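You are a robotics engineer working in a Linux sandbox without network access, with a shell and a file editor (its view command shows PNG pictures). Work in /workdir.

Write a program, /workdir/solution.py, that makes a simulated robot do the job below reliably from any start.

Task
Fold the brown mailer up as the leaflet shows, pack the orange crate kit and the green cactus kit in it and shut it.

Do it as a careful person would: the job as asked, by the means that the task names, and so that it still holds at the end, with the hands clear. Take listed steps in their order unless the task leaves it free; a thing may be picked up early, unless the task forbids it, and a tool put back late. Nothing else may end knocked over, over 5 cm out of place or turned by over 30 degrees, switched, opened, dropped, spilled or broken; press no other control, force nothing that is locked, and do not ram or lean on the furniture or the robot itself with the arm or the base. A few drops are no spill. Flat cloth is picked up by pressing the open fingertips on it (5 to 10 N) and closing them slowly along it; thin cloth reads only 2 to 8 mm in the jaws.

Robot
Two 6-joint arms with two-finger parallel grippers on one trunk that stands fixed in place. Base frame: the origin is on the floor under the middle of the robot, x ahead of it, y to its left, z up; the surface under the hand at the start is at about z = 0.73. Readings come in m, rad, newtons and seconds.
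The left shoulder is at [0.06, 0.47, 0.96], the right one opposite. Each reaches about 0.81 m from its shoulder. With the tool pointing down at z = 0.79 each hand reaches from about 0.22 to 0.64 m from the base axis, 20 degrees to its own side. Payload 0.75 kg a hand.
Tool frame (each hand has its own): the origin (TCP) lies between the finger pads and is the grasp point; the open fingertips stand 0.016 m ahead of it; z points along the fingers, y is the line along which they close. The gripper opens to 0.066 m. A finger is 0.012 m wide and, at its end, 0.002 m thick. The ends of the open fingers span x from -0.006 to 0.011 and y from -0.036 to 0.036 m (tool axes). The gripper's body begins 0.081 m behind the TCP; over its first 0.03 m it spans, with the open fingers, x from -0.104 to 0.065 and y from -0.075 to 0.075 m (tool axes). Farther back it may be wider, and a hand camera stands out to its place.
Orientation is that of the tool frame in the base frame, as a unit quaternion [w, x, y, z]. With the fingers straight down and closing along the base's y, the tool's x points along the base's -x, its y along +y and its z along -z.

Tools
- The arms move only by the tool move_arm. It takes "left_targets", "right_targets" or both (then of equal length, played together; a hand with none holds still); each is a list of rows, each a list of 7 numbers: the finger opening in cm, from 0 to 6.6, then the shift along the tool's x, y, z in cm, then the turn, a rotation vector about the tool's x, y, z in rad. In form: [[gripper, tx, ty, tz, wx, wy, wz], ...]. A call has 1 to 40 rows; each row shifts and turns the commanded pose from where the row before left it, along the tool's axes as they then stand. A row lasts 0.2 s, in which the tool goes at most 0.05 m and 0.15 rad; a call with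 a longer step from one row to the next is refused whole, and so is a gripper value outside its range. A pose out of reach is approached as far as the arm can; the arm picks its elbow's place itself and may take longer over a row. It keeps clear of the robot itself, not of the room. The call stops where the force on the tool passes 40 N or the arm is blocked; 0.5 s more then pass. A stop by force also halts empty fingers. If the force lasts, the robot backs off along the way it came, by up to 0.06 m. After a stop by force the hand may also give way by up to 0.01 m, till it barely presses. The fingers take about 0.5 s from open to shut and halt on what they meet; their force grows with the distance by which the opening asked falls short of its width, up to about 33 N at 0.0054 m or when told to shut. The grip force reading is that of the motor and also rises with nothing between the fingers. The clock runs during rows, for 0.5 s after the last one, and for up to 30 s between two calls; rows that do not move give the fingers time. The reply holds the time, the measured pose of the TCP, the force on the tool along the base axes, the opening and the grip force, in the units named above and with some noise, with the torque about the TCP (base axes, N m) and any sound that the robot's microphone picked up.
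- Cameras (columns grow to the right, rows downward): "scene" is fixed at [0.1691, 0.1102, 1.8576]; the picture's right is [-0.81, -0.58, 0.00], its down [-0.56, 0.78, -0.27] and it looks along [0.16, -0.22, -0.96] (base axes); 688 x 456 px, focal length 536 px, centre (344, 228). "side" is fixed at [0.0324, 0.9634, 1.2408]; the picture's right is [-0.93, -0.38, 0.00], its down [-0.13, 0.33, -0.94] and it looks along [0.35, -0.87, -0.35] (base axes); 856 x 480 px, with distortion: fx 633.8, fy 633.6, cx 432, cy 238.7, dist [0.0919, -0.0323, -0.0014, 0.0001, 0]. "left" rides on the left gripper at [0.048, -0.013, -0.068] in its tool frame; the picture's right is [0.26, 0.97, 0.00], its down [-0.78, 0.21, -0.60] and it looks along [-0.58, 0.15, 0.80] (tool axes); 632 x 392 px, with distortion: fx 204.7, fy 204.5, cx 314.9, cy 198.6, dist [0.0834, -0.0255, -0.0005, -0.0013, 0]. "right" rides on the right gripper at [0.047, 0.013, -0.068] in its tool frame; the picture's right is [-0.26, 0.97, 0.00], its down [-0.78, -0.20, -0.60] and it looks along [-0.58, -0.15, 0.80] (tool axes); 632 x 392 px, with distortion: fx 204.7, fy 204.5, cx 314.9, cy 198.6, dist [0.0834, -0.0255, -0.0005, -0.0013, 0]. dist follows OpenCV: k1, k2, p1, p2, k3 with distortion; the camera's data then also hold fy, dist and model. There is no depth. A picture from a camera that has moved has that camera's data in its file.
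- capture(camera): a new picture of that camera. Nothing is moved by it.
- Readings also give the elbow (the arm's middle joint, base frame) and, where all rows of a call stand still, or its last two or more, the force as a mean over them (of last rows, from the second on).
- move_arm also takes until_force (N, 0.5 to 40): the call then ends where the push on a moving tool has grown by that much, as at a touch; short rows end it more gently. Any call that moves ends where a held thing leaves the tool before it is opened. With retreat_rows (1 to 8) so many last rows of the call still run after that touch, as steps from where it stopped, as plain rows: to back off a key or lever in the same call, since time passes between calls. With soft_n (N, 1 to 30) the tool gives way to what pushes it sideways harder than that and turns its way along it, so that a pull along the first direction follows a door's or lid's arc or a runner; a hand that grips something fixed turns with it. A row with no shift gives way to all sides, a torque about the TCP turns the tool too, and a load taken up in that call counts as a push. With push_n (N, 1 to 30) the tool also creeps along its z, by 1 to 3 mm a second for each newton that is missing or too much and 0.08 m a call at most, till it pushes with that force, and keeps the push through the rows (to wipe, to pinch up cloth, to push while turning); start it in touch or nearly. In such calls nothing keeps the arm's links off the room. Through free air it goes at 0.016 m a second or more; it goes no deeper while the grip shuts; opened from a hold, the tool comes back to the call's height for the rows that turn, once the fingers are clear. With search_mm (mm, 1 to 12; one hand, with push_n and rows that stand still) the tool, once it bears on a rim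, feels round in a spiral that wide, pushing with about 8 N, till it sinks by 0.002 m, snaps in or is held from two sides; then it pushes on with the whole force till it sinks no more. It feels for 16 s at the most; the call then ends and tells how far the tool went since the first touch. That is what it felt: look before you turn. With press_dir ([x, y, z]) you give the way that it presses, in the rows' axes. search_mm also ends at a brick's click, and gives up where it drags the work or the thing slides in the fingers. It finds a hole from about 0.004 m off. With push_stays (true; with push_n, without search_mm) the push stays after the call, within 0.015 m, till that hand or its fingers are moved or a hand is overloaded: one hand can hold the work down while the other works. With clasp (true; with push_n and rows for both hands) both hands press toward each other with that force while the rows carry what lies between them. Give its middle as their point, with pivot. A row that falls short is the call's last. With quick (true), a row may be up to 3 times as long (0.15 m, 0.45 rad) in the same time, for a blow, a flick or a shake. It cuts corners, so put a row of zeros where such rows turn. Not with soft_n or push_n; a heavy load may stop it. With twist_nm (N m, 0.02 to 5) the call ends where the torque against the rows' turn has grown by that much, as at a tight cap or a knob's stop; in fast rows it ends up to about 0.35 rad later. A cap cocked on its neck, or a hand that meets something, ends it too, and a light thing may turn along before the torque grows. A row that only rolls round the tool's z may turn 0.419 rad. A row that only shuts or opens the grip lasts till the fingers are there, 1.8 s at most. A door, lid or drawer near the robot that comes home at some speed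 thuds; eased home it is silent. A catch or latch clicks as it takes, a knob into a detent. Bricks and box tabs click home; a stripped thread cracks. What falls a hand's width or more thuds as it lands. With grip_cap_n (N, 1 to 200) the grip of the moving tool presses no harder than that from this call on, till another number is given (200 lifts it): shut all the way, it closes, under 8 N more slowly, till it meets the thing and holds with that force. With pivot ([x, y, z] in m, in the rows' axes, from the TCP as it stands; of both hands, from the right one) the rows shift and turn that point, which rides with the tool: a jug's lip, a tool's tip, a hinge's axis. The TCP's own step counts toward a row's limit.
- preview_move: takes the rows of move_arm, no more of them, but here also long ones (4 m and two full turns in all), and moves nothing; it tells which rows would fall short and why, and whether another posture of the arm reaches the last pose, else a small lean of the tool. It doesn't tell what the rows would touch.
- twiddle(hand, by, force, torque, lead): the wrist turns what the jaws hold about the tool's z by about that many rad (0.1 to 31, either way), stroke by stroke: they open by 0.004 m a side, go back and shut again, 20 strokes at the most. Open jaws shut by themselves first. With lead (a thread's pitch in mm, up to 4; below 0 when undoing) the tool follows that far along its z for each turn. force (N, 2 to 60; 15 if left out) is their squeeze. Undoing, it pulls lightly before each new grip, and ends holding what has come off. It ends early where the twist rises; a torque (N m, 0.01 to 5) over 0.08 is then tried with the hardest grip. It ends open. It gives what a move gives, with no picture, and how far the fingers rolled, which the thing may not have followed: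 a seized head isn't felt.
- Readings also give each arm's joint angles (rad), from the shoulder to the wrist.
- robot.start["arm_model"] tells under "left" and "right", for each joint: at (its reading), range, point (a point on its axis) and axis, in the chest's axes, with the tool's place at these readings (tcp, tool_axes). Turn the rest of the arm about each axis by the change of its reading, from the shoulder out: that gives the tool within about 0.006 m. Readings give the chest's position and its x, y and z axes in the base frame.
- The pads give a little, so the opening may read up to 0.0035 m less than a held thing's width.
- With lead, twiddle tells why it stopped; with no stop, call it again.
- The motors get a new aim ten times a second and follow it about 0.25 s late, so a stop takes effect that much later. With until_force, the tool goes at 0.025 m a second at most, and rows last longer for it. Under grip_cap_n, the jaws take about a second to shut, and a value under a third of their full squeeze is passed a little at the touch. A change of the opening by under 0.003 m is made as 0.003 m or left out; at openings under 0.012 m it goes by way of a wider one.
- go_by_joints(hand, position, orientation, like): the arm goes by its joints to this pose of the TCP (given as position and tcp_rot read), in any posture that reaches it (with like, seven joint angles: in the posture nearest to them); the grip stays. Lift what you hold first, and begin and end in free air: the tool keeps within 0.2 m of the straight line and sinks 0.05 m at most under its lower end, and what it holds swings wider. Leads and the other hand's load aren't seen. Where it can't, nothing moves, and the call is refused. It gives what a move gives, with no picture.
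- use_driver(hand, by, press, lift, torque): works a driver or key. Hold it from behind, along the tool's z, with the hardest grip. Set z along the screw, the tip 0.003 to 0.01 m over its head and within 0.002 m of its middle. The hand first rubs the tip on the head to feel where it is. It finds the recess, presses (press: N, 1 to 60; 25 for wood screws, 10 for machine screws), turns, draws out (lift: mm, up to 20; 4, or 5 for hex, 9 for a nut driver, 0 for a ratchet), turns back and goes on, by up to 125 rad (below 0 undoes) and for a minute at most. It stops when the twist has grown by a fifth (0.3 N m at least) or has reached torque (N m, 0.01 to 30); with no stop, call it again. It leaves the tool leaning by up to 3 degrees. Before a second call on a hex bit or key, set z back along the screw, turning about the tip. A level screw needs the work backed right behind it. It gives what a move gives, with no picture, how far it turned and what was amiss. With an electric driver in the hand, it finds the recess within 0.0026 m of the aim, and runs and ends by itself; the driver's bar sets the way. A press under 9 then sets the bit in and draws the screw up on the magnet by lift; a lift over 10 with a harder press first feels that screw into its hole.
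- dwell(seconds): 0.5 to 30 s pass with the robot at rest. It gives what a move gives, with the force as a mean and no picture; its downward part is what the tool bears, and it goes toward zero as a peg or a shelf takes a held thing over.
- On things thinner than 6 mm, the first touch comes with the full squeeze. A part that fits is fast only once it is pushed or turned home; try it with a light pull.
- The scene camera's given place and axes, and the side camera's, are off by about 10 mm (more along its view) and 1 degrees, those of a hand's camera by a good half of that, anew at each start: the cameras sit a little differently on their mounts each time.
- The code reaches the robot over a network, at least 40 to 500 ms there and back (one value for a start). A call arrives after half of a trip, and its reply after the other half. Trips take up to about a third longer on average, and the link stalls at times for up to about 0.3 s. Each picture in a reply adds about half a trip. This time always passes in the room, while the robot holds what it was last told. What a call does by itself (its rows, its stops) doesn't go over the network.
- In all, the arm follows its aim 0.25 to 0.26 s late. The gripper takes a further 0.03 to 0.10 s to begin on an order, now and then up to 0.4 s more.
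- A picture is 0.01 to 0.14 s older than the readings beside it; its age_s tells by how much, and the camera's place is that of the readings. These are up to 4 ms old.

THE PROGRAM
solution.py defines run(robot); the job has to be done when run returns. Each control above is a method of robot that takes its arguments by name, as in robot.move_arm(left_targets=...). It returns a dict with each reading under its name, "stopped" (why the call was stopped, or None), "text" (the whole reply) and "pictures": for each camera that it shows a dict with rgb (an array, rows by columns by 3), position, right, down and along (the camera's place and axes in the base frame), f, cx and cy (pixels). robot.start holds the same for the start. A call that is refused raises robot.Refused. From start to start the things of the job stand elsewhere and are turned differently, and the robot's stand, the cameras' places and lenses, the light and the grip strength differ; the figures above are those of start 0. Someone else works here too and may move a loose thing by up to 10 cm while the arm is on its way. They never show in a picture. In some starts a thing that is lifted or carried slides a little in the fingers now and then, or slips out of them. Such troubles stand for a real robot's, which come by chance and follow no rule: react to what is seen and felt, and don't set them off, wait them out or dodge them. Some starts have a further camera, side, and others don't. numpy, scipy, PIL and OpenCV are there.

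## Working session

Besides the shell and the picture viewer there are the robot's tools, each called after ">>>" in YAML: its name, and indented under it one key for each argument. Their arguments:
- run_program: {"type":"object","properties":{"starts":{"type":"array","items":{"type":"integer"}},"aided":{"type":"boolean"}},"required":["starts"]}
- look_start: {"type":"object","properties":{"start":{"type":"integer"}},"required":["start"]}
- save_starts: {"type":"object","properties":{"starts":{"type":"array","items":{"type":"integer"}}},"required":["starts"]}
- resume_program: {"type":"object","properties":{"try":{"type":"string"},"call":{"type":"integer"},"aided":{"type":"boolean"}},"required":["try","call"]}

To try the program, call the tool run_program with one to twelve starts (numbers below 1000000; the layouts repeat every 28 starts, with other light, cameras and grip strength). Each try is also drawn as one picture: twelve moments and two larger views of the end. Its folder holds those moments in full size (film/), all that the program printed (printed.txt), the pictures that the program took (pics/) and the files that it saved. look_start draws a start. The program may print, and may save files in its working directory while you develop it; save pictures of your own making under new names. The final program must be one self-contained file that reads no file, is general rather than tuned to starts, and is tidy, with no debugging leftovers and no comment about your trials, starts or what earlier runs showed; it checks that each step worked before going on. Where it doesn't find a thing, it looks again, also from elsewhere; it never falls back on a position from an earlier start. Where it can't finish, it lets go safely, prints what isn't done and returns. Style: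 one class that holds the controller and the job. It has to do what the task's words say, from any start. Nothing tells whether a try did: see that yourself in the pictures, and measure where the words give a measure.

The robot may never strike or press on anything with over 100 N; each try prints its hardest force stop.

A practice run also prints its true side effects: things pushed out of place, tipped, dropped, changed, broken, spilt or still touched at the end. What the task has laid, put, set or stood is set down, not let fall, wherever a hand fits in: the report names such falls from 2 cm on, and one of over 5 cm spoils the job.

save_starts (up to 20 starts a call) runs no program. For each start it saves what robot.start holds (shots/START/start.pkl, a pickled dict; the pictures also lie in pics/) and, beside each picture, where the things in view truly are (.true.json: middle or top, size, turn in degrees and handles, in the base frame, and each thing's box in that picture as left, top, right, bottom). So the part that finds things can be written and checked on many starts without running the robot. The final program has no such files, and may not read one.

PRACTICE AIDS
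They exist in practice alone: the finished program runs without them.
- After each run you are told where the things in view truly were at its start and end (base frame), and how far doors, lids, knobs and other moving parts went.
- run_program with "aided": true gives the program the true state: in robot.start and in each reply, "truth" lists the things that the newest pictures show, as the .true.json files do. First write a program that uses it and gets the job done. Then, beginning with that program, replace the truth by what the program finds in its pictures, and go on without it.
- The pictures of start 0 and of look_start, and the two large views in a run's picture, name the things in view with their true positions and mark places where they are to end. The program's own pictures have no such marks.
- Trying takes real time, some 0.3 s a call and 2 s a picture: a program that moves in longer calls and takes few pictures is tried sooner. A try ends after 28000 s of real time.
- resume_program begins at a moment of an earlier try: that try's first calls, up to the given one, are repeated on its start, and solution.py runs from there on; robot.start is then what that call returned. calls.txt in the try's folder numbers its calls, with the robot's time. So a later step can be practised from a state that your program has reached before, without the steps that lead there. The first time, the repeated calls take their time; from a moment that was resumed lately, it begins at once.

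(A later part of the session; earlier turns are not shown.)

```bash
cd /workdir/dev; for f in exp6.py exp7.py exp8.py exp9.py ; do echo "#### $f"; cat $f; done
```

```text
#### exp6.py
from core import *
from exp1 import calibrate,relook,VIEWS
from exp2 import steps,pinch_wing
from exp3 import PUSH
from exp4 import swing
from exp5 import start,lift_lid,sweeper,jaws
import exp5
P=dict(eartop=158,s=38,down=19)
def need(d,name,least):
    d.readfold(name)
    if not hasattr(d,'snaps') and d.fold.get(name,0)<least: d.p('FAILED',name,d.fold.get(name)); raise RuntimeError(name)
def hold2(d,h,frame,gap=.04,force=18):
    d.fly(gap=gap,**{h:shifted(frame,mm(0,0,25))}); d.move(speed=.06,**{h:[frame,(frame,gap,[0,0,-force])]})
def lever(d,h,name,place,roll,reach,tops=(26,36,36),grip=15,down=19):
    _,point,axis,_=PANELS[own('right',name)]; out=np.array([-axis[1],axis[0],0]); O=d.toward(h,out)
    az=np.degrees(np.arctan2(-out[1],-out[0]))
    key=lambda r,z,sl:d.swinger(h,name,place,roll,sl)(r,0,z)[0]
    F=[0,0,-down]; G=lambda:f"g{d.readings[h+'_finger_gap']*1000:.1f} f{d.readings[h+'_grasp_force']} "+d.err(h)
    d.fly(gap=OPEN,**{h:key(reach+9,20,81)}); d.move(speed=.04,**{h:[key(reach+9,-1.5,81),key(reach-9,-1.5,81)]}); d.q('edge '+G())
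    pad=d.tip(h); o=pad[:3,3]+pad[:3,1]*np.sign(pad[:3,1]@O)*.033; o[2]=TABLE
    def at(a,gap=.065):
        R=d.spot(h,(0,0,0),az,87.4+a,roll)[:3,:3]; ac=R[:,1]*np.sign(R[:,1]@O)
        return pose(o-ac*.033 if a<0 else o-O*.0655+[0,0,.003]+ac*gap/2,R)
    d.move(**{h:[(at(-5),OPEN,np.multiply(F,.5)),(at(-2),OPEN,F),(at(0),OPEN,F)]})
    for top in tops:
        d.move(grip=9,**{h:(at(0),.044,F)}); d.q("squeezed "+G()); g=d.readings[h+'_finger_gap']
        d.move(grip=grip,spin=.5,rest=2,**{h:[(at(a,g),.044,F) for a in np.linspace(1.5,top,7)]}); d.q(f"a{top} "+G())
        d.move(spin=.6,**{h:[(at(top-14,g),.044,F),(at(top-20),OPEN,F),(at(0),OPEN,F)]}); d.q('opened '+G())
    d.move(grip=200,speed=.1,**{h:[at(0),shifted(at(0),O*.008+[0,0,.05])]}); d.q('left it')
def lever_front(d):
    d.fly(gap=OPEN,left=d.spot('left',(170,-20,110),180,80,0),right=[d.spot('right',(130,0,130),180,85,0),d.spot('right',(60,-80,80),90,85,-90)])
    d.sync(); d.pic('right'); lever(d,'right','front',45,-90,63.5); d.fold['front']=28; d.fly(right=d.spot('right',(110,-70,100),90,85,-90)); d.pic('right'); need(d,'front',12); d.mark('pried')
def back(d,top=165):
    d.sync(); d.readfold('back'); b=d.fold['back']
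    def at(a,x=48,off=3):
        r,az,sl,roll=[np.interp(a,PUSH[:,0],c) for c in PUSH.T[1:]]
        push=np.interp(a,[b,90,115,130],[0,2,2.5,5])
        return d.spot('right',d.on('right','back',(x,56.5+r,-off),{'back':a,'lid':0}),az,sl,roll),0,push*d.toward('right',turn(0,a)[:,2])
    d.fly(gap=0,right=[d.spot('right',(150,0,120),190,60,60),d.spot('right',(170,80,110),190,30,40),at(b-10,160)[0]])
    d.fly(gap=0,left=d.spot('left',(30,-35,80),90,65,-90)); d.hold('left',d.spot('left',(0,-40,3),90,56,-90),20); d.pic('left'); d.pic('right')
    d.move(speed=.1,right=[at(b-10)[0]]); d.fold.update(back=0)
    steps(d,[at(a) for a in np.linspace(b,top,14)],14); d.dwell(8); d.q('top '+d.err('left'))
    steps(d,[at(a)[0] for a in np.linspace(top,66,8)[1:]],8,speed=.1); d.move(right=at(66,160)[0])
    d.fold.update({'back':77,'lid':-10}); d.q('out'); d.pic('left'); d.pic('right'); d.lift('left',by=70); need(d,'back',70); d.mark('back')
def front(d,top=155):
    d.sync(); d.readfold('back','lid','front'); f=d.fold['front']
    d.fly(left=d.spot('left',(55,-95,80),90,79,-90),right=[d.spot('right',(180,40,110),190,40,50),d.spot('right',(100,20,90),180,55,80)])
    d.hold('right',d.spot('right',(70,24,3),178,56,83),22)
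    at=sweeper(d,'left','front',55,-90,63.5,14)
    d.move(speed=.1,left=[at(f,off=9,depth=-25),at(f,off=9)]); d.fold['front']=0
    def push(a):
        T,g,_=at(a,gap=np.interp(a,[40,90],[OPEN,.025])); return T,g,d.toward('left',np.interp(a,[f,35,90,150],[0,3,3,3])*turn(0,-a)[:,2]+[0,np.interp(a,[f,35,70],[1.5,2,0]),0])
    steps(d,[push(a) for a in np.linspace(f,top,16)],4,hand='left'); d.dwell(8); d.q('top')
    d.move(speed=.1,left=[at(a,.025) for a in np.linspace(top,68,6)[1:]]+[at(68,.025,depth=-25)]); d.fold['front']=77
    d.fly(left=d.spot('left',(130,-70,130),90,79,-90)); d.lift('right',by=75); d.pic('left'); d.pic('right'); d.pic('scene'); d.q(); need(d,'front',65); d.mark('front')
def ear(d,h,name):
    s=1 if name=='back ear' else -1; d.sync(); top=P['eartop']
    def at(a,r=40,out=0,z=0):
        p=d.on(h,name,(85+r,s*(56.5+36),-3),{name:a})
        return shifted(d.spot(h,p,180+s*np.interp(a,[0,90,150],[8,-5,-8]),26,25),d.toward(h,mm(out,0,z)))
    d.fly(gap=0,**{h:[at(-28,38,55,25),at(-28,38)]}); d.fold[own(h,name)]=-90
    steps(d,[at(a) for a in np.linspace(-10,top,12)],6,hand=h); d.dwell(2); d.q('top')
    d.move(speed=.12,**{h:[at(a) for a in np.linspace(top,72,5)[1:]]+[at(72,40,70,25)]}); d.fold[own(h,name)]=88; d.q('done'); d.pic(h); need(d,own(h,name),70)
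def ears(d,h,holder):
    o=HANDS[h=='left']; d.sync(); d.readfold('back','lid','front')
    d.fly(**{h:[d.spot(h,(160,0,110),180,60,60),d.spot(h,(190,30,75),180,26,25)],o:d.spot(o,(holder[0]+20,holder[1],100),*holder[2:])})
    hold2(d,o,d.spot(o,(*holder[:2],3),*holder[2:])); d.pic(h); d.pic(o)
    ear(d,h,'back ear'); ear(d,h,'front ear'); d.lift(o,by=85); d.pic(o); d.pic('scene'); d.mark(h+'ears')
def side(d,h,holder=(36,-8,180,76,180)):
    o=HANDS[h=='left']; d.sync()
    d.fly(gap=OPEN,**{h:d.spot(h,(190,0,110),180,79,90),o:d.spot(o,(holder[0]+5,holder[1],100),*holder[2:])})
    hold2(d,o,d.spot(o,(*holder[:2],3),*holder[2:])); d.pic(h)
    d.pry(h,o,d.swinger(h,'inner',0,90),62,78,10); d.q('released'); need(d,own(h,'inner'),18)
    at0=sweeper(d,h,'inner',0,90,62,14); at=lambda a,**k:at0(a,np.interp(a,[40,100,150],[OPEN,.034,.024]),np.interp(a,[90,150],[79,65]),**k)
    d.move(speed=.1,**{h:[at(25,off=10,depth=-10),at(25,off=10)]})
    steps(d,[at(a) for a in np.linspace(28,160,14)],14,hand=h); d.dwell(2); d.q('top')
    d.move(speed=.12,**{h:[at(a) for a in (130,110,90,75)]}); d.fly(gap=OPEN,**{h:d.spot(h,(150,0,78),180,79,90)}); d.q('L'); d.fold[own(h,'inner')]=88; d.pic(h)
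    at=swing(d,h,o,'outer',0,90,71.5,92,[(35,71.5,79,66),(65,60,79,66),(88,60,65,66)],n=16); d.dwell(4); d.q('top'); d.pic(h)
    d.move(speed=.12,**{h:[at(a,0) for a in (70,55,42)]})
    d.fly(**{h:[d.spot(h,(140,0,115),180,70,90)]}); d.q('clear'); d.fold[own(h,'outer')]=50; d.pic(h); need(d,own(h,'outer'),40); d.mark(h+'L')
def roll(d,h):
    s=P['s']; d.sync()
    def tips(a,rel,u):
        e=lambda t:np.array([np.cos(rad(t)),np.sin(rad(t))]); c=np.array([88,1.5])
        return c+u*e(a)+1.5*e(a-90),c+70*e(a)+s*e(a+rel)+1.5*e(a+rel-90)
    def at(a,rel,u): return jaws(d,h,*tips(a,rel,u))
    T,g=jaws(d,h,(131,35),(102,76)); d.fly(gap=g,**{h:[d.spot(h,(175,0,110),180,45,90),T@pose(mm(0,0,-40))]})
    d.fold[own(h,'outer')]=0
    steps(d,[(T,g),jaws(d,h,(112,47),(80,76)),jaws(d,h,(89.5,48),(52,74)),at(90,105,46),at(90,120,42),at(90,135,38),at(90,150,34),at(90,162,32),jaws(d,h,(89.5,31),(79,31))],1,hand=h,tag='roll',rest=1); d.pic(h)
    T=jaws(d,h,(89.5,31),(80.5,31))[0]
    d.move(rest=3,**{h:(T,.0)}); d.q(f"squeezed {d.readings[h+'_finger_gap']} "+d.err(h)); d.mark(h+'squeezed')
    for f in (10,20): d.move(rest=2,**{h:(T,0,[0,0,-f])}); d.q(f'down {f} '+d.err(h))
    d.pic(h); d.pic(HANDS[h=='left'])
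def B(d): lever_front(d); back(d); front(d); ears(d,'right',(55,-10,180,62,180)); side(d,'right'); roll(d,'right')
def repush(d,top=97):
    d.sync(); d.readfold('back','front'); b=d.fold['back']
    def at(a,x=55,off=3):
        r,az,sl,roll=[np.interp(a,PUSH[:,0],c) for c in PUSH.T[1:]]
        return d.spot('right',d.on('right','back',(x,56.5+58,-off),{'back':a,'lid':0}),az,max(sl,22),roll)
    d.fly(gap=0,right=[d.spot('right',(180,30,115),190,50,60),d.spot('right',(180,100,80),190,26,30),at(b-18,160)])
    d.move(speed=.1,right=[at(b-18)])
    steps(d,[at(a) for a in np.linspace(b,top,5)],5); d.dwell(3); d.q('top')
    steps(d,[at(a) for a in (85,70,60)]+[at(60,170)],8,speed=.1)
    def ft(a,x=55): return d.spot('right',d.on('right','front',(x,-56.5-52,-3),{'front':a}),165,45,90)
    d.fly(right=[d.spot('right',(180,30,115),185,45,60),d.spot('right',(150,-95,110),170,45,90),ft(50)])
    steps(d,[ft(a) for a in np.linspace(65,top,5)],5); d.dwell(3); d.q('top')
    steps(d,[ft(a) for a in (85,70,55)]+[d.spot('right',(150,-95,110),170,45,90)],8,speed=.1); d.readfold('back','front'); d.mark('repushed')
def deep(d,h,y=-12):
    G=lambda:f"g{d.readings[h+'_finger_gap']*1000:.1f} f{d.readings[h+'_grasp_force']} "+d.err(h)
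    J=lambda g,z:(d.spot(h,(89.5-g/2,y,z),180,90,90)@pose(rotation=turn(1,-15)),g/1000)
    d.move(speed=.05,**{h:[J(30,45),J(36,30),J(36,14)]}); d.q('deep '+G())
    d.move(speed=.05,rest=2,**{h:[J(g,14) for g in (30,24,18)]}); d.q('18 '+G())
    d.move(speed=.05,rest=4,**{h:[J(12,14),(J(10,14)[0],0)]}); d.q('shut '+G())
    d.dwell(3); d.q('dwelt '+G()); d.mark(h+'deep')
    for f in (10,20): d.move(rest=2,**{h:(J(10,14)[0],0,[0,0,-f])}); d.q(f'down {f} '+G())
    d.pic(h); d.move(**{h:J(10,14)[0]})
    d.move(speed=.05,rest=3,**{h:[J(g,14) for g in (16,22,30)]}); d.q('opened '+G()); d.pic(h)
def dragtest(d,h,y=-12):
    G=lambda:f"g{d.readings[h+'_finger_gap']*1000:.1f} f{d.readings[h+'_grasp_force']} "+d.err(h)
    J=lambda g,z,sl=90:(d.spot(h,(89.5-g/2,y,z),180,sl,90)@pose(rotation=turn(1,-15)),g/1000)
    for N in (9,13):
        d.move(speed=.08,grip=200,**{h:[J(22,14),J(22,30)]}); d.move(rest=2,**{h:(J(10,30)[0],0)}); d.q('shut '+G())
        d.move(rest=1,grip=N,**{h:(J(10,30)[0],0)}); d.q(f'cap{N} '+G())
        for f in (12,20,26,32):
            ok=d.move(rest=2,**{h:(J(10,30)[0],0,[0,0,-f])}); d.q(f'down {f} '+G())
            if not ok or 'click' in d.heard: break
        d.dwell(3); d.q('dwelt '+G()); d.move(**{h:(J(10,20)[0],0)})
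        if 'click' in d.heard: break
    d.move(speed=.05,grip=200,rest=3,**{h:[J(g,14) for g in (16,22,30)]}); d.q('opened '+G()); d.pic(h)
def square(d,h,top=98,f=5):
    d.sync(); d.readfold('back','front')
    def at(a,x=55,off=3,push=0):
        return d.spot(h,d.on(h,'back',(x,56.5+56,-off),{'back':a,'lid':0}),203,28,24),0,d.toward(h,[0,-push,0])
    d.fly(gap=0,**{h:[d.spot(h,(150,30,115),190,55,70),d.spot(h,(180,110,80),195,26,30),at(62,160)[0]]})
    d.move(speed=.1,**{h:[at(62)]})
    steps(d,[at(78),at(86,push=f/2),at(90,push=f),at(90,push=f*1.5)],1,hand=h,rest=1)
    d.move(speed=.03,**{h:[at(90),at(72)]}); d.move(speed=.15,**{h:[at(60),at(60,170)]}); d.q('left back')
    def ft(a,x=55,push=0): return d.spot(h,d.on(h,'front',(x,-56.5-52,-3),{'front':a}),165,55,90),0,d.toward(h,[0,push,0])
    d.fly(**{h:[d.spot(h,(180,30,115),185,45,60),d.spot(h,(150,-95,110),170,45,90),ft(60)[0]]})
    steps(d,[ft(80),ft(86,push=f/2),ft(90,push=f),ft(90,push=f*1.5)],1,hand=h,rest=1)
    d.move(speed=.03,**{h:[ft(90),ft(72)]}); d.move(speed=.15,**{h:[ft(60),d.spot(h,(150,-95,110),170,45,90)]}); d.q('left front'); d.mark('squared')
def test31(d,h='right',y=-12):
    G=lambda:f"g{d.readings[h+'_finger_gap']*1000:.1f} f{d.readings[h+'_grasp_force']} "+d.err(h)
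    J=lambda g,z,sl=90:(d.spot(h,(89.5-g/2,y,z),180,sl,90)@pose(rotation=turn(1,-15)),g/1000)
    d.move(speed=.08,**{h:[J(22,14),J(22,28)]}); d.move(rest=2,**{h:(J(10,28)[0],0)}); d.move(rest=1,grip=12,**{h:(J(10,28)[0],0,[0,0,-15])}); d.q('shut '+G())
    d.lift('left',by=85); square(d,'left')
    for f in (20,26,32,38):
        ok=d.move(rest=2,**{h:(J(10,28)[0],0,[0,0,-f])}); d.q(f'down {f} '+G())
        if not ok or 'click' in d.heard: break
    d.dwell(3); d.q('dwelt '+G()); d.move(**{h:(J(10,20)[0],0)})
    d.move(speed=.05,grip=200,rest=3,**{h:[J(g,14) for g in (16,22,30)]}); d.q('opened '+G()); d.pic(h)
#### exp7.py
from exp6 import *
import exp6
from exp4 import both
def top(d,h,N=7,holder=(36,-8,180,76,180)):
    o=HANDS[h=='left']; d.sync()
    d.fly(gap=OPEN,**{h:d.spot(h,(190,0,110),180,79,90),o:d.spot(o,(holder[0]+5,holder[1],100),*holder[2:])})
    hold2(d,o,d.spot(o,(*holder[:2],3),*holder[2:]))
    key=d.swinger(h,'top',0,90); r=69
    d.fly(gap=OPEN,**{h:key(r+6,0,25)[0]})
    d.move(speed=.04,**{h:[key(r+6,0,-2.5),key(r+1,0,-2.5)]})
    both(d,h,o,[key(r,0,-2,p) for p in np.linspace(0,N,4)[1:]],3,'press')
    both(d,h,o,[key(r,a,0,N) for a in np.linspace(5,62,10)],5,'pry')
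    d.move(**{h:[key(r,62),key(r+10,55,4),key(r+16,30,4)],o:(*d.goal[o][:2],[0,0,-18])}); d.q('released'); need(d,own(h,'top'),10)
    d.fold[own(h,'top')]=0
    at0=sweeper(d,h,'top',0,90,69,14); at=lambda a,**k:at0(a,np.interp(a,[40,100,150],[OPEN,.034,.024]),np.interp(a,[90,150],[79,65]),**k)
    d.move(speed=.1,**{h:[at(18,off=10,depth=-10),at(18,off=10)]})
    steps(d,[(*at(a)[:2],d.toward(h,np.interp(a,[20,30,60,100],[1,3,3,0])*(turn(1,-a)@[-1,0,.3]))) for a in np.linspace(24,168,16)],3,hand=h); d.dwell(2); d.q('top')
    d.move(speed=.12,**{h:[at(a) for a in (130,110)]}); d.move(speed=.02,**{h:[at(a) for a in (90,75)]}); d.fly(gap=OPEN,**{h:d.spot(h,(150,0,85),180,79,90)}); d.q('L'); d.fold[own(h,'top')]=88; d.pic(h); d.mark(h+'top')
def repush(d,top=99):
    d.sync(); d.readfold('back','front'); b=d.fold['back']
    def at(a,x=55,off=3): return d.spot('right',d.on('right','back',(x,56.5+58,-off),{'back':a,'lid':0}),203,24,24)
    d.fly(gap=0,right=[d.spot('right',(180,30,115),190,50,60),d.spot('right',(180,100,80),190,26,30),at(b-18,160)])
    d.move(speed=.1,right=[at(b-18)])
    steps(d,[at(a) for a in np.linspace(b,top,5)]+[(at(top),0,d.toward('right',[0,-3,0]))],6); d.dwell(6); d.q('top')
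    d.move(right=at(top)); steps(d,[at(a) for a in (85,72)],8,speed=.006); steps(d,[at(60),at(60,170)],8,speed=.1)
    def ft(a,x=55): return d.spot('right',d.on('right','front',(x,-56.5-52,-3),{'front':a}),165,45,90)
    d.fly(right=[d.spot('right',(180,30,115),185,45,60),d.spot('right',(150,-95,110),170,45,90),ft(50)])
    steps(d,[ft(a) for a in np.linspace(65,top,5)]+[(ft(top),0,d.toward('right',[0,2,0]))],6); d.dwell(6); d.q('top')
    d.move(right=ft(top)); steps(d,[ft(a) for a in (85,72)],8,speed=.006); steps(d,[ft(55),d.spot('right',(150,-95,110),170,45,90)],8,speed=.1); d.readfold('back','front'); d.mark('repushed')
def e2(a): return np.array([np.cos(rad(a)),np.sin(rad(a))])
def chain(phi,t,i,s):
    return np.array([88,1.5])+63*e2(phi)+7*e2(phi+t)+s*e2(phi+t+i)+1.5*e2(phi+t+i-90)
def Akey(d,h,phi,t,i,s,slope,gap,y=-10):
    th=phi+t+i; face=slope+23
    A=chain(phi,t,i,s) if th>=face else chain(phi,t,i,62)-(62-s)*e2(face)
    A=A+2*e2(slope-90)*(th<190); A[1]=max(A[1],5)
    m=A+gap/2*e2(slope-90)
    return d.spot(h,(m[0],y,m[1]),180,slope,90)@pose(rotation=turn(1,np.interp(slope,[55,75],[0,-15]))),gap/1000
def natural(d,h,holder=(25,-8,180,72,180),re=False):
    o=HANDS[h=='left']; d.sync()
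    d.fly(gap=OPEN,**{h:d.spot(h,(190,0,110),180,79,90),o:d.spot(o,(holder[0]+5,holder[1],100),*holder[2:])})
    hold2(d,o,d.spot(o,(*holder[:2],3),*holder[2:]))
    if re: repush(d); d.fly(gap=OPEN,**{h:d.spot(h,(190,0,110),180,79,90)})
    d.pry(h,o,d.swinger(h,'inner',0,90),62,62,10); d.q('released'); need(d,own(h,'inner'),12); d.mark(h+'pried')
    roll(d,h)
def roll(d,h):
    K=lambda *a:Akey(d,h,*a); G=lambda:f"g{d.readings[h+'_finger_gap']*1000:.1f} f{d.readings[h+'_grasp_force']} "+d.err(h)
    T=K(0,0,20,38,48,0)[0]
    d.fly(gap=0,**{h:[shifted(T,d.toward(h,mm(25,0,25))),shifted(T,d.toward(h,mm(15,0,0)))]}); d.fold[own(h,'inner')]=0
    steps(d,[K(0,3,30,38,48,0),K(5,6,42,38,50,0),K(15,8,45,38,55,0),K(30,8,45,38,60,0),K(50,8,45,38,70,0),K(70,8,45,38,80,0),K(85,8,45,38,88,0),K(92,12,50,38,90,0)],2,hand=h,tag='up',speed=.1)
    steps(d,[K(91,22,52,39,90,62),K(91,22,52,39,70,60),K(91,40,55,41,70,58),K(90,60,55,43,72,54),K(90,75,62,45,78,42),K(90,80,75,46,85,29),K(90,80,88,47,90,19),K(90,85,92,48,90,12)],1,hand=h,tag='roll',rest=1)
    J=lambda g,z:(d.spot(h,(89.5-g/2,-10,z),180,90,90)@pose(rotation=turn(1,-15)),g/1000)
    d.move(rest=3,**{h:(J(10,17)[0],0)}); d.q('shut '+G()); d.mark(h+'shut')
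    if 'click' not in d.heard:
        d.move(rest=1,grip=11,**{h:(J(10,17)[0],0)})
        for f in (20,32): d.move(rest=2,**{h:(J(10,17)[0],0,[0,0,-f])}); d.q(f'down {f} '+G())
        d.move(**{h:(J(10,14)[0],0)})
    d.move(speed=.05,grip=200,rest=3,**{h:[J(g,14) for g in (16,22,30)]}); d.q('opened '+G()); d.pic(h); d.mark(h+'opened')
#### exp8.py
from exp7 import *
def G(d,h): return f"g{d.readings[h+'_finger_gap']*1000:.1f} f{d.readings[h+'_grasp_force']} "
def stand(d,h,holder=(2,-8,180,64,180),top=100):
    o=HANDS[h=='left']; d.sync()
    d.fly(gap=OPEN,**{h:d.spot(h,(190,0,110),180,79,90),o:d.spot(o,(holder[0]+5,holder[1],100),*holder[2:])})
    hold2(d,o,d.spot(o,(*holder[:2],3),*holder[2:]))
    d.pry(h,o,d.swinger(h,'inner',0,90),62,78,10); d.q('released'); need(d,own(h,'inner'),15)
    at=sweeper(d,h,'inner',0,90,62,14)
    d.move(speed=.1,**{h:[at(25,off=10,depth=-10),at(25,off=10)]})
    steps(d,[at(a) for a in np.linspace(28,top,8)],8,hand=h)
    d.move(speed=.12,**{h:[at(a) for a in (75,50)]+[at(45,depth=-25)]}); d.fold[own(h,'inner')]=52
    d.fly(gap=OPEN,**{h:d.spot(h,(200,-10,75),180,70,90)}); d.q('L'); d.mark(h+'stood')
def K(d,h,phi,t,i,s,slope,gap=None,F=(0,0),y=-20):
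    A=chain(phi,t,i,s)
    if gap is None:
        n=e2(phi-90); gap=(1.5-(A-[88,1.5])@n)/(e2(slope-90)@n)
    m=A+gap/2*e2(slope-90)
    return d.spot(h,(m[0],y,m[1]),180,slope,90)@pose(rotation=turn(1,np.interp(slope,[55,75],[0,-15]))),gap/1000,d.toward(h,[F[0],0,F[1]])
def braced(d,h,keys,n,tag,**k):
    o=HANDS[h=='left']; T,g,F=d.goal[o]; F=F*[0,0,1]
    for j in range(0,len(keys),n):
        rows=d.sampled(h,keys[j:j+n],.08,.6)
        d.move(speed=1,spin=9,**{h:rows,o:[(T,g,F-.8*r[2]*[1,1,0]) for r in rows]},**k); d.q(tag+' '+G(d,h)+d.err(h))
def ridge(d,h):
    d.sync(); k=lambda *a,**kw:K(d,h,*a,**kw)
    T=k(0,0,60,16,46,0)[0]
    d.fly(gap=0,**{h:[d.spot(h,(225,-10,60),180,50,90),shifted(T,d.toward(h,mm(35,0,0)))]}); d.fold[own(h,'inner')]=0
    braced(d,h,[k(0,5,68,15,46,0,(-1,0)),k(0,14,82,15,46,0,(-5,0))]+[k(p,14+p/6,86,16,46-p/9,0,-5.5*e2(p)) for p in (10,20,35,50,65,80)],2,'rise')
    braced(d,h,[k(88,35,88,17,36,22,(0,-7)),k(89,55,70,17,36,None,(0,-12)),k(90,88,38,18,36,None,(0,-18))],1,'ridge',rest=2); d.pic(h); d.mark(h+'ridge')
    braced(d,h,[k(90,88,i,s,sl,None,(0,-f)) for i,s,sl,f in((50,22,50,10),(60,30,60,5),(72,38,72,4),(82,44,83,4),(92,48,90,4))],1,'in',rest=1)
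    T,g,F=d.goal[h]; d.move(rest=3,**{h:(T,0,F)}); d.q('shut '+G(d,h)); d.mark(h+'shut')
    d.move(speed=.05,rest=3,**{h:[(T,g) for g in (.016,.022,.03)]}); d.q('opened '+G(d,h)); d.pic(h); d.mark(h+'opened')
def press(d,h,sl=38):
    d.sync(); k=lambda *a,**kw:K(d,h,*a,**kw); o=HANDS[h=='left']
    T,g,_=k(48,0,86,26,sl,40)
    d.fly(gap=g,**{h:[d.spot(h,(190,-13,110),180,45,90),T@pose(mm(0,0,-35))]}); d.fold[own(h,'outer')]=0
    braced(d,h,[k(48,0,86,26,sl,40),k(60,0,92,26,sl,40),k(75,2,100,25,sl),k(88,4,106,24,sl)],2,'up'); d.mark(h+'up')
    braced(d,h,[k(90,6,118,24,sl,None,(0,-3))]+[k(90,t,128-t,22,sl,None,(0,-f)) for t,f in((12,10),(20,16),(40,20),(70,22),(90,24))],1,'ridge',rest=2); d.pic(h); d.pic(o); d.mark(h+'ridge')
def press2(d,h,sl=27):
    k=lambda *a,**kw:K(d,h,*a,**kw); o=HANDS[h=='left']
    braced(d,h,[k(90,12,126,30,40,None,(0,-12)),k(90,25,125,34,52,None,(0,-14)),k(90,40,122,40,65,None,(0,-12)),k(90,55,118,46,80,None,(0,-6)),k(90,60,120,50,90,None,(0,-3))],1,'in',rest=1)
    T,g,F=d.goal[h]; d.move(rest=3,**{h:(T,0)}); d.q('shut '+G(d,h)); d.mark(h+'shut')
    braced(d,h,[k(90,55,118,46,82),k(90,45,110,36,65),k(90,35,100,24,45),k(90,28,88,16,sl)],2,'out'); d.mark(h+'out')
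    braced(d,h,[k(90,t,120-t,16,sl,None,(0,-f)) for t,f in((40,10),(60,16),(80,20),(90,24))],1,'ridge',rest=2); d.pic(h); d.pic(o); d.mark(h+'ridge')
#### exp9.py
from exp8 import *
def ear2(d,h,name,top=140):
    s=1 if name=='back ear' else -1; d.sync(); wall=name.split()[0]; d.readfold(wall); b=d.fold[wall]
    def at(a,r=40,out=0,z=0):
        p=d.on(h,name,(85+r,s*(56.5+36),-3),{name:a,wall:np.interp(a,[0,40],[b,85])})
        return shifted(d.spot(h,p,180+s*np.interp(a,[0,90,150],[8,-5,-8]),31,25),d.toward(h,mm(out,0,z)))
    d.fly(gap=0,**{h:[at(-28,38,55,25),at(-28,38)]}); d.fold[own(h,name)]=-90
    steps(d,[at(a) for a in np.linspace(-10,top,12)],6,hand=h)
    d.move(speed=.06,**{h:[at(a) for a in np.linspace(top,60,5)[1:]]}); d.move(**{h:at(60,40,70,25)}); d.fold[own(h,name)]=75; d.q('done'); need(d,own(h,name),50)
def ears2(d,h,holder=(5,-10,180,72,180)):
    o=HANDS[h=='left']; d.sync(); d.readfold('back','lid','front')
    d.fly(**{h:[d.spot(h,(160,0,110),180,60,60),d.spot(h,(190,30,85),180,31,25)],o:d.spot(o,(holder[0]+20,holder[1],120),*holder[2:])})
    hold2(d,o,d.spot(o,(*holder[:2],3),*holder[2:]))
    ear2(d,h,'back ear'); ear2(d,h,'front ear'); d.lift(o,by=95); d.pic(h); d.pic(o); d.mark(h+'ears')
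def raise_flap(d,h,holder=(10,-8,180,70,180)):
    o=HANDS[h=='left']; d.sync()
    d.fly(gap=OPEN,**{h:d.spot(h,(190,0,120),180,79,90),o:[d.spot(o,(130,0,130),180,60,90),d.spot(o,(holder[0]+5,holder[1],110),*holder[2:])]})
    hold2(d,o,d.spot(o,(*holder[:2],3),*holder[2:]))
    d.pry(h,o,d.swinger(h,'inner',0,90),62,78,10); d.q('released'); need(d,own(h,'inner'),12)
    def at(phi,i,s,slope=79):
        A=chain(phi,8,i,62)-(62-s)*e2(max(phi+8+i,slope)); A[1]=max(A[1],2); g=np.interp(phi,[10,60],[66,10]); m=A-g/2*e2(slope-90)
        return d.spot(h,(m[0],-15,m[1]),180,slope,90),g/1000
    d.move(speed=.1,**{h:[shifted(at(0,5,48)[0],d.toward(h,mm(12,0,5))),shifted(at(0,5,48)[0],d.toward(h,mm(8,0,0)))]}); d.fold[own(h,'inner')]=0
    steps(d,[at(*k) for k in ((0,20,48),(10,30,48),(25,35,48),(45,35,48),(65,35,48),(80,35,48),(92,35,48))],3,hand=h,tag='raise',speed=.1)
    d.move(speed=.12,**{h:[at(70,25,48),at(45,20,48),shifted(at(40,20,48)[0],mm(0,0,35))]}); d.q('raised'); d.mark(h+'raised')
def grab(d,h,shift=0,F=12):
    d.sync(); d.readfold('back','front',own(h,'back ear'),own(h,'front ear'))
    def edge(name,L,ch={}): return d.on(h,name,(85+L,(1 if name[0]=='b' else -1)*(56.5+np.interp(L,[28,53],[58.5,44.5])),1.5),ch)
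    Ls=np.linspace(20,53,34); P={n:np.array([edge(n,L) for L in Ls]) for n in('back ear','front ear')}
    j={n:np.abs(P[n][:,1]-(shift+s*33)).argmin() for n,s in(('back ear',1),('front ear',-1))}
    d.p('grab',{n:(Ls[k],P[n][k]) for n,k in j.items()})
    def at(w,z=0):
        a,b=[edge(n,Ls[j[n]],{n.split()[0]:d.fold[n.split()[0]]*(1-w)+92*w,n:d.fold[own(h,n)]*(1-w)+85*w}) for n in P]
        m=(a+b)/2; return d.spot(h,m+[0,0,z],180,84,180),min(OPEN,(a[1]-b[1]-2)/1000)
    d.lift(h,by=90); d.fly(gap=OPEN,**{h:at(0,20)[0]}); d.pic(h)
    K=[(*at(0),[0,0,-4])]+[(*at(w),[0,0,-7]) for w in(.3,.6,1)]; K.append((K[-1][0],K[-1][1]-.004,[0,0,-F]))
    d.move(speed=.04,**{h:at(0)}); d.fold.update(back=90,front=90)
    steps(d,K,1,hand=h,tag='grab',speed=.04,rest=2); d.pic(h); d.mark(h+'grab')
def over(d,h,sl=35):
    d.sync(); k=lambda *a,**kw:K(d,h,*a,**kw); d.readfold(own(h,'outer'),own(h,'inner')); p0=d.fold[own(h,'outer')]; i0=d.fold[own(h,'inner')]
    T,g,_=k(p0,0,i0,14,sl,0)
    d.fly(gap=0,**{h:[d.spot(h,(210,-13,100),180,45,90),shifted(T,d.toward(h,mm(30,0,0)))]}); d.fold[own(h,'outer')]=0;d.fold[own(h,'inner')]=0
    i=i0+10; n=lambda t,f:f*e2(180+t+i)
    steps(d,[k(p0,0,i0,14,sl,0),k(65,3,i0+3,14,sl,0),k(80,5,i0+5,14,sl,0),k(91,8,i0+8,14,sl,0,(-1.5,0))],2,hand=h,tag='up'); d.mark(h+'up')
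    steps(d,[k(91,t,i,s,sl,g,n(t,5)) for t,s,g in((20,15,10),(35,17,20),(50,19,None),(70,21,None),(92,23,None))],1,hand=h,tag='top',rest=1); d.pic(h); d.mark(h+'top')
    steps(d,[k(90,90,i,s,sl,None,(0,-f)) for i,s,sl,f in((50,27,48,4),(60,33,58,4),(72,39,70,4),(82,44,80,4),(87,46,86,4),(92,48,90,4))],1,hand=h,tag='in',rest=1)
    T,g,F=d.goal[h]; d.move(rest=3,**{h:(T,0,F)}); d.q('shut '+G(d,h)); d.mark(h+'shut')
    d.move(speed=.05,rest=3,**{h:[(T,g) for g in (.016,.022,.03)]}); d.q('opened '+G(d,h)); d.pic(h); d.mark(h+'opened')
```

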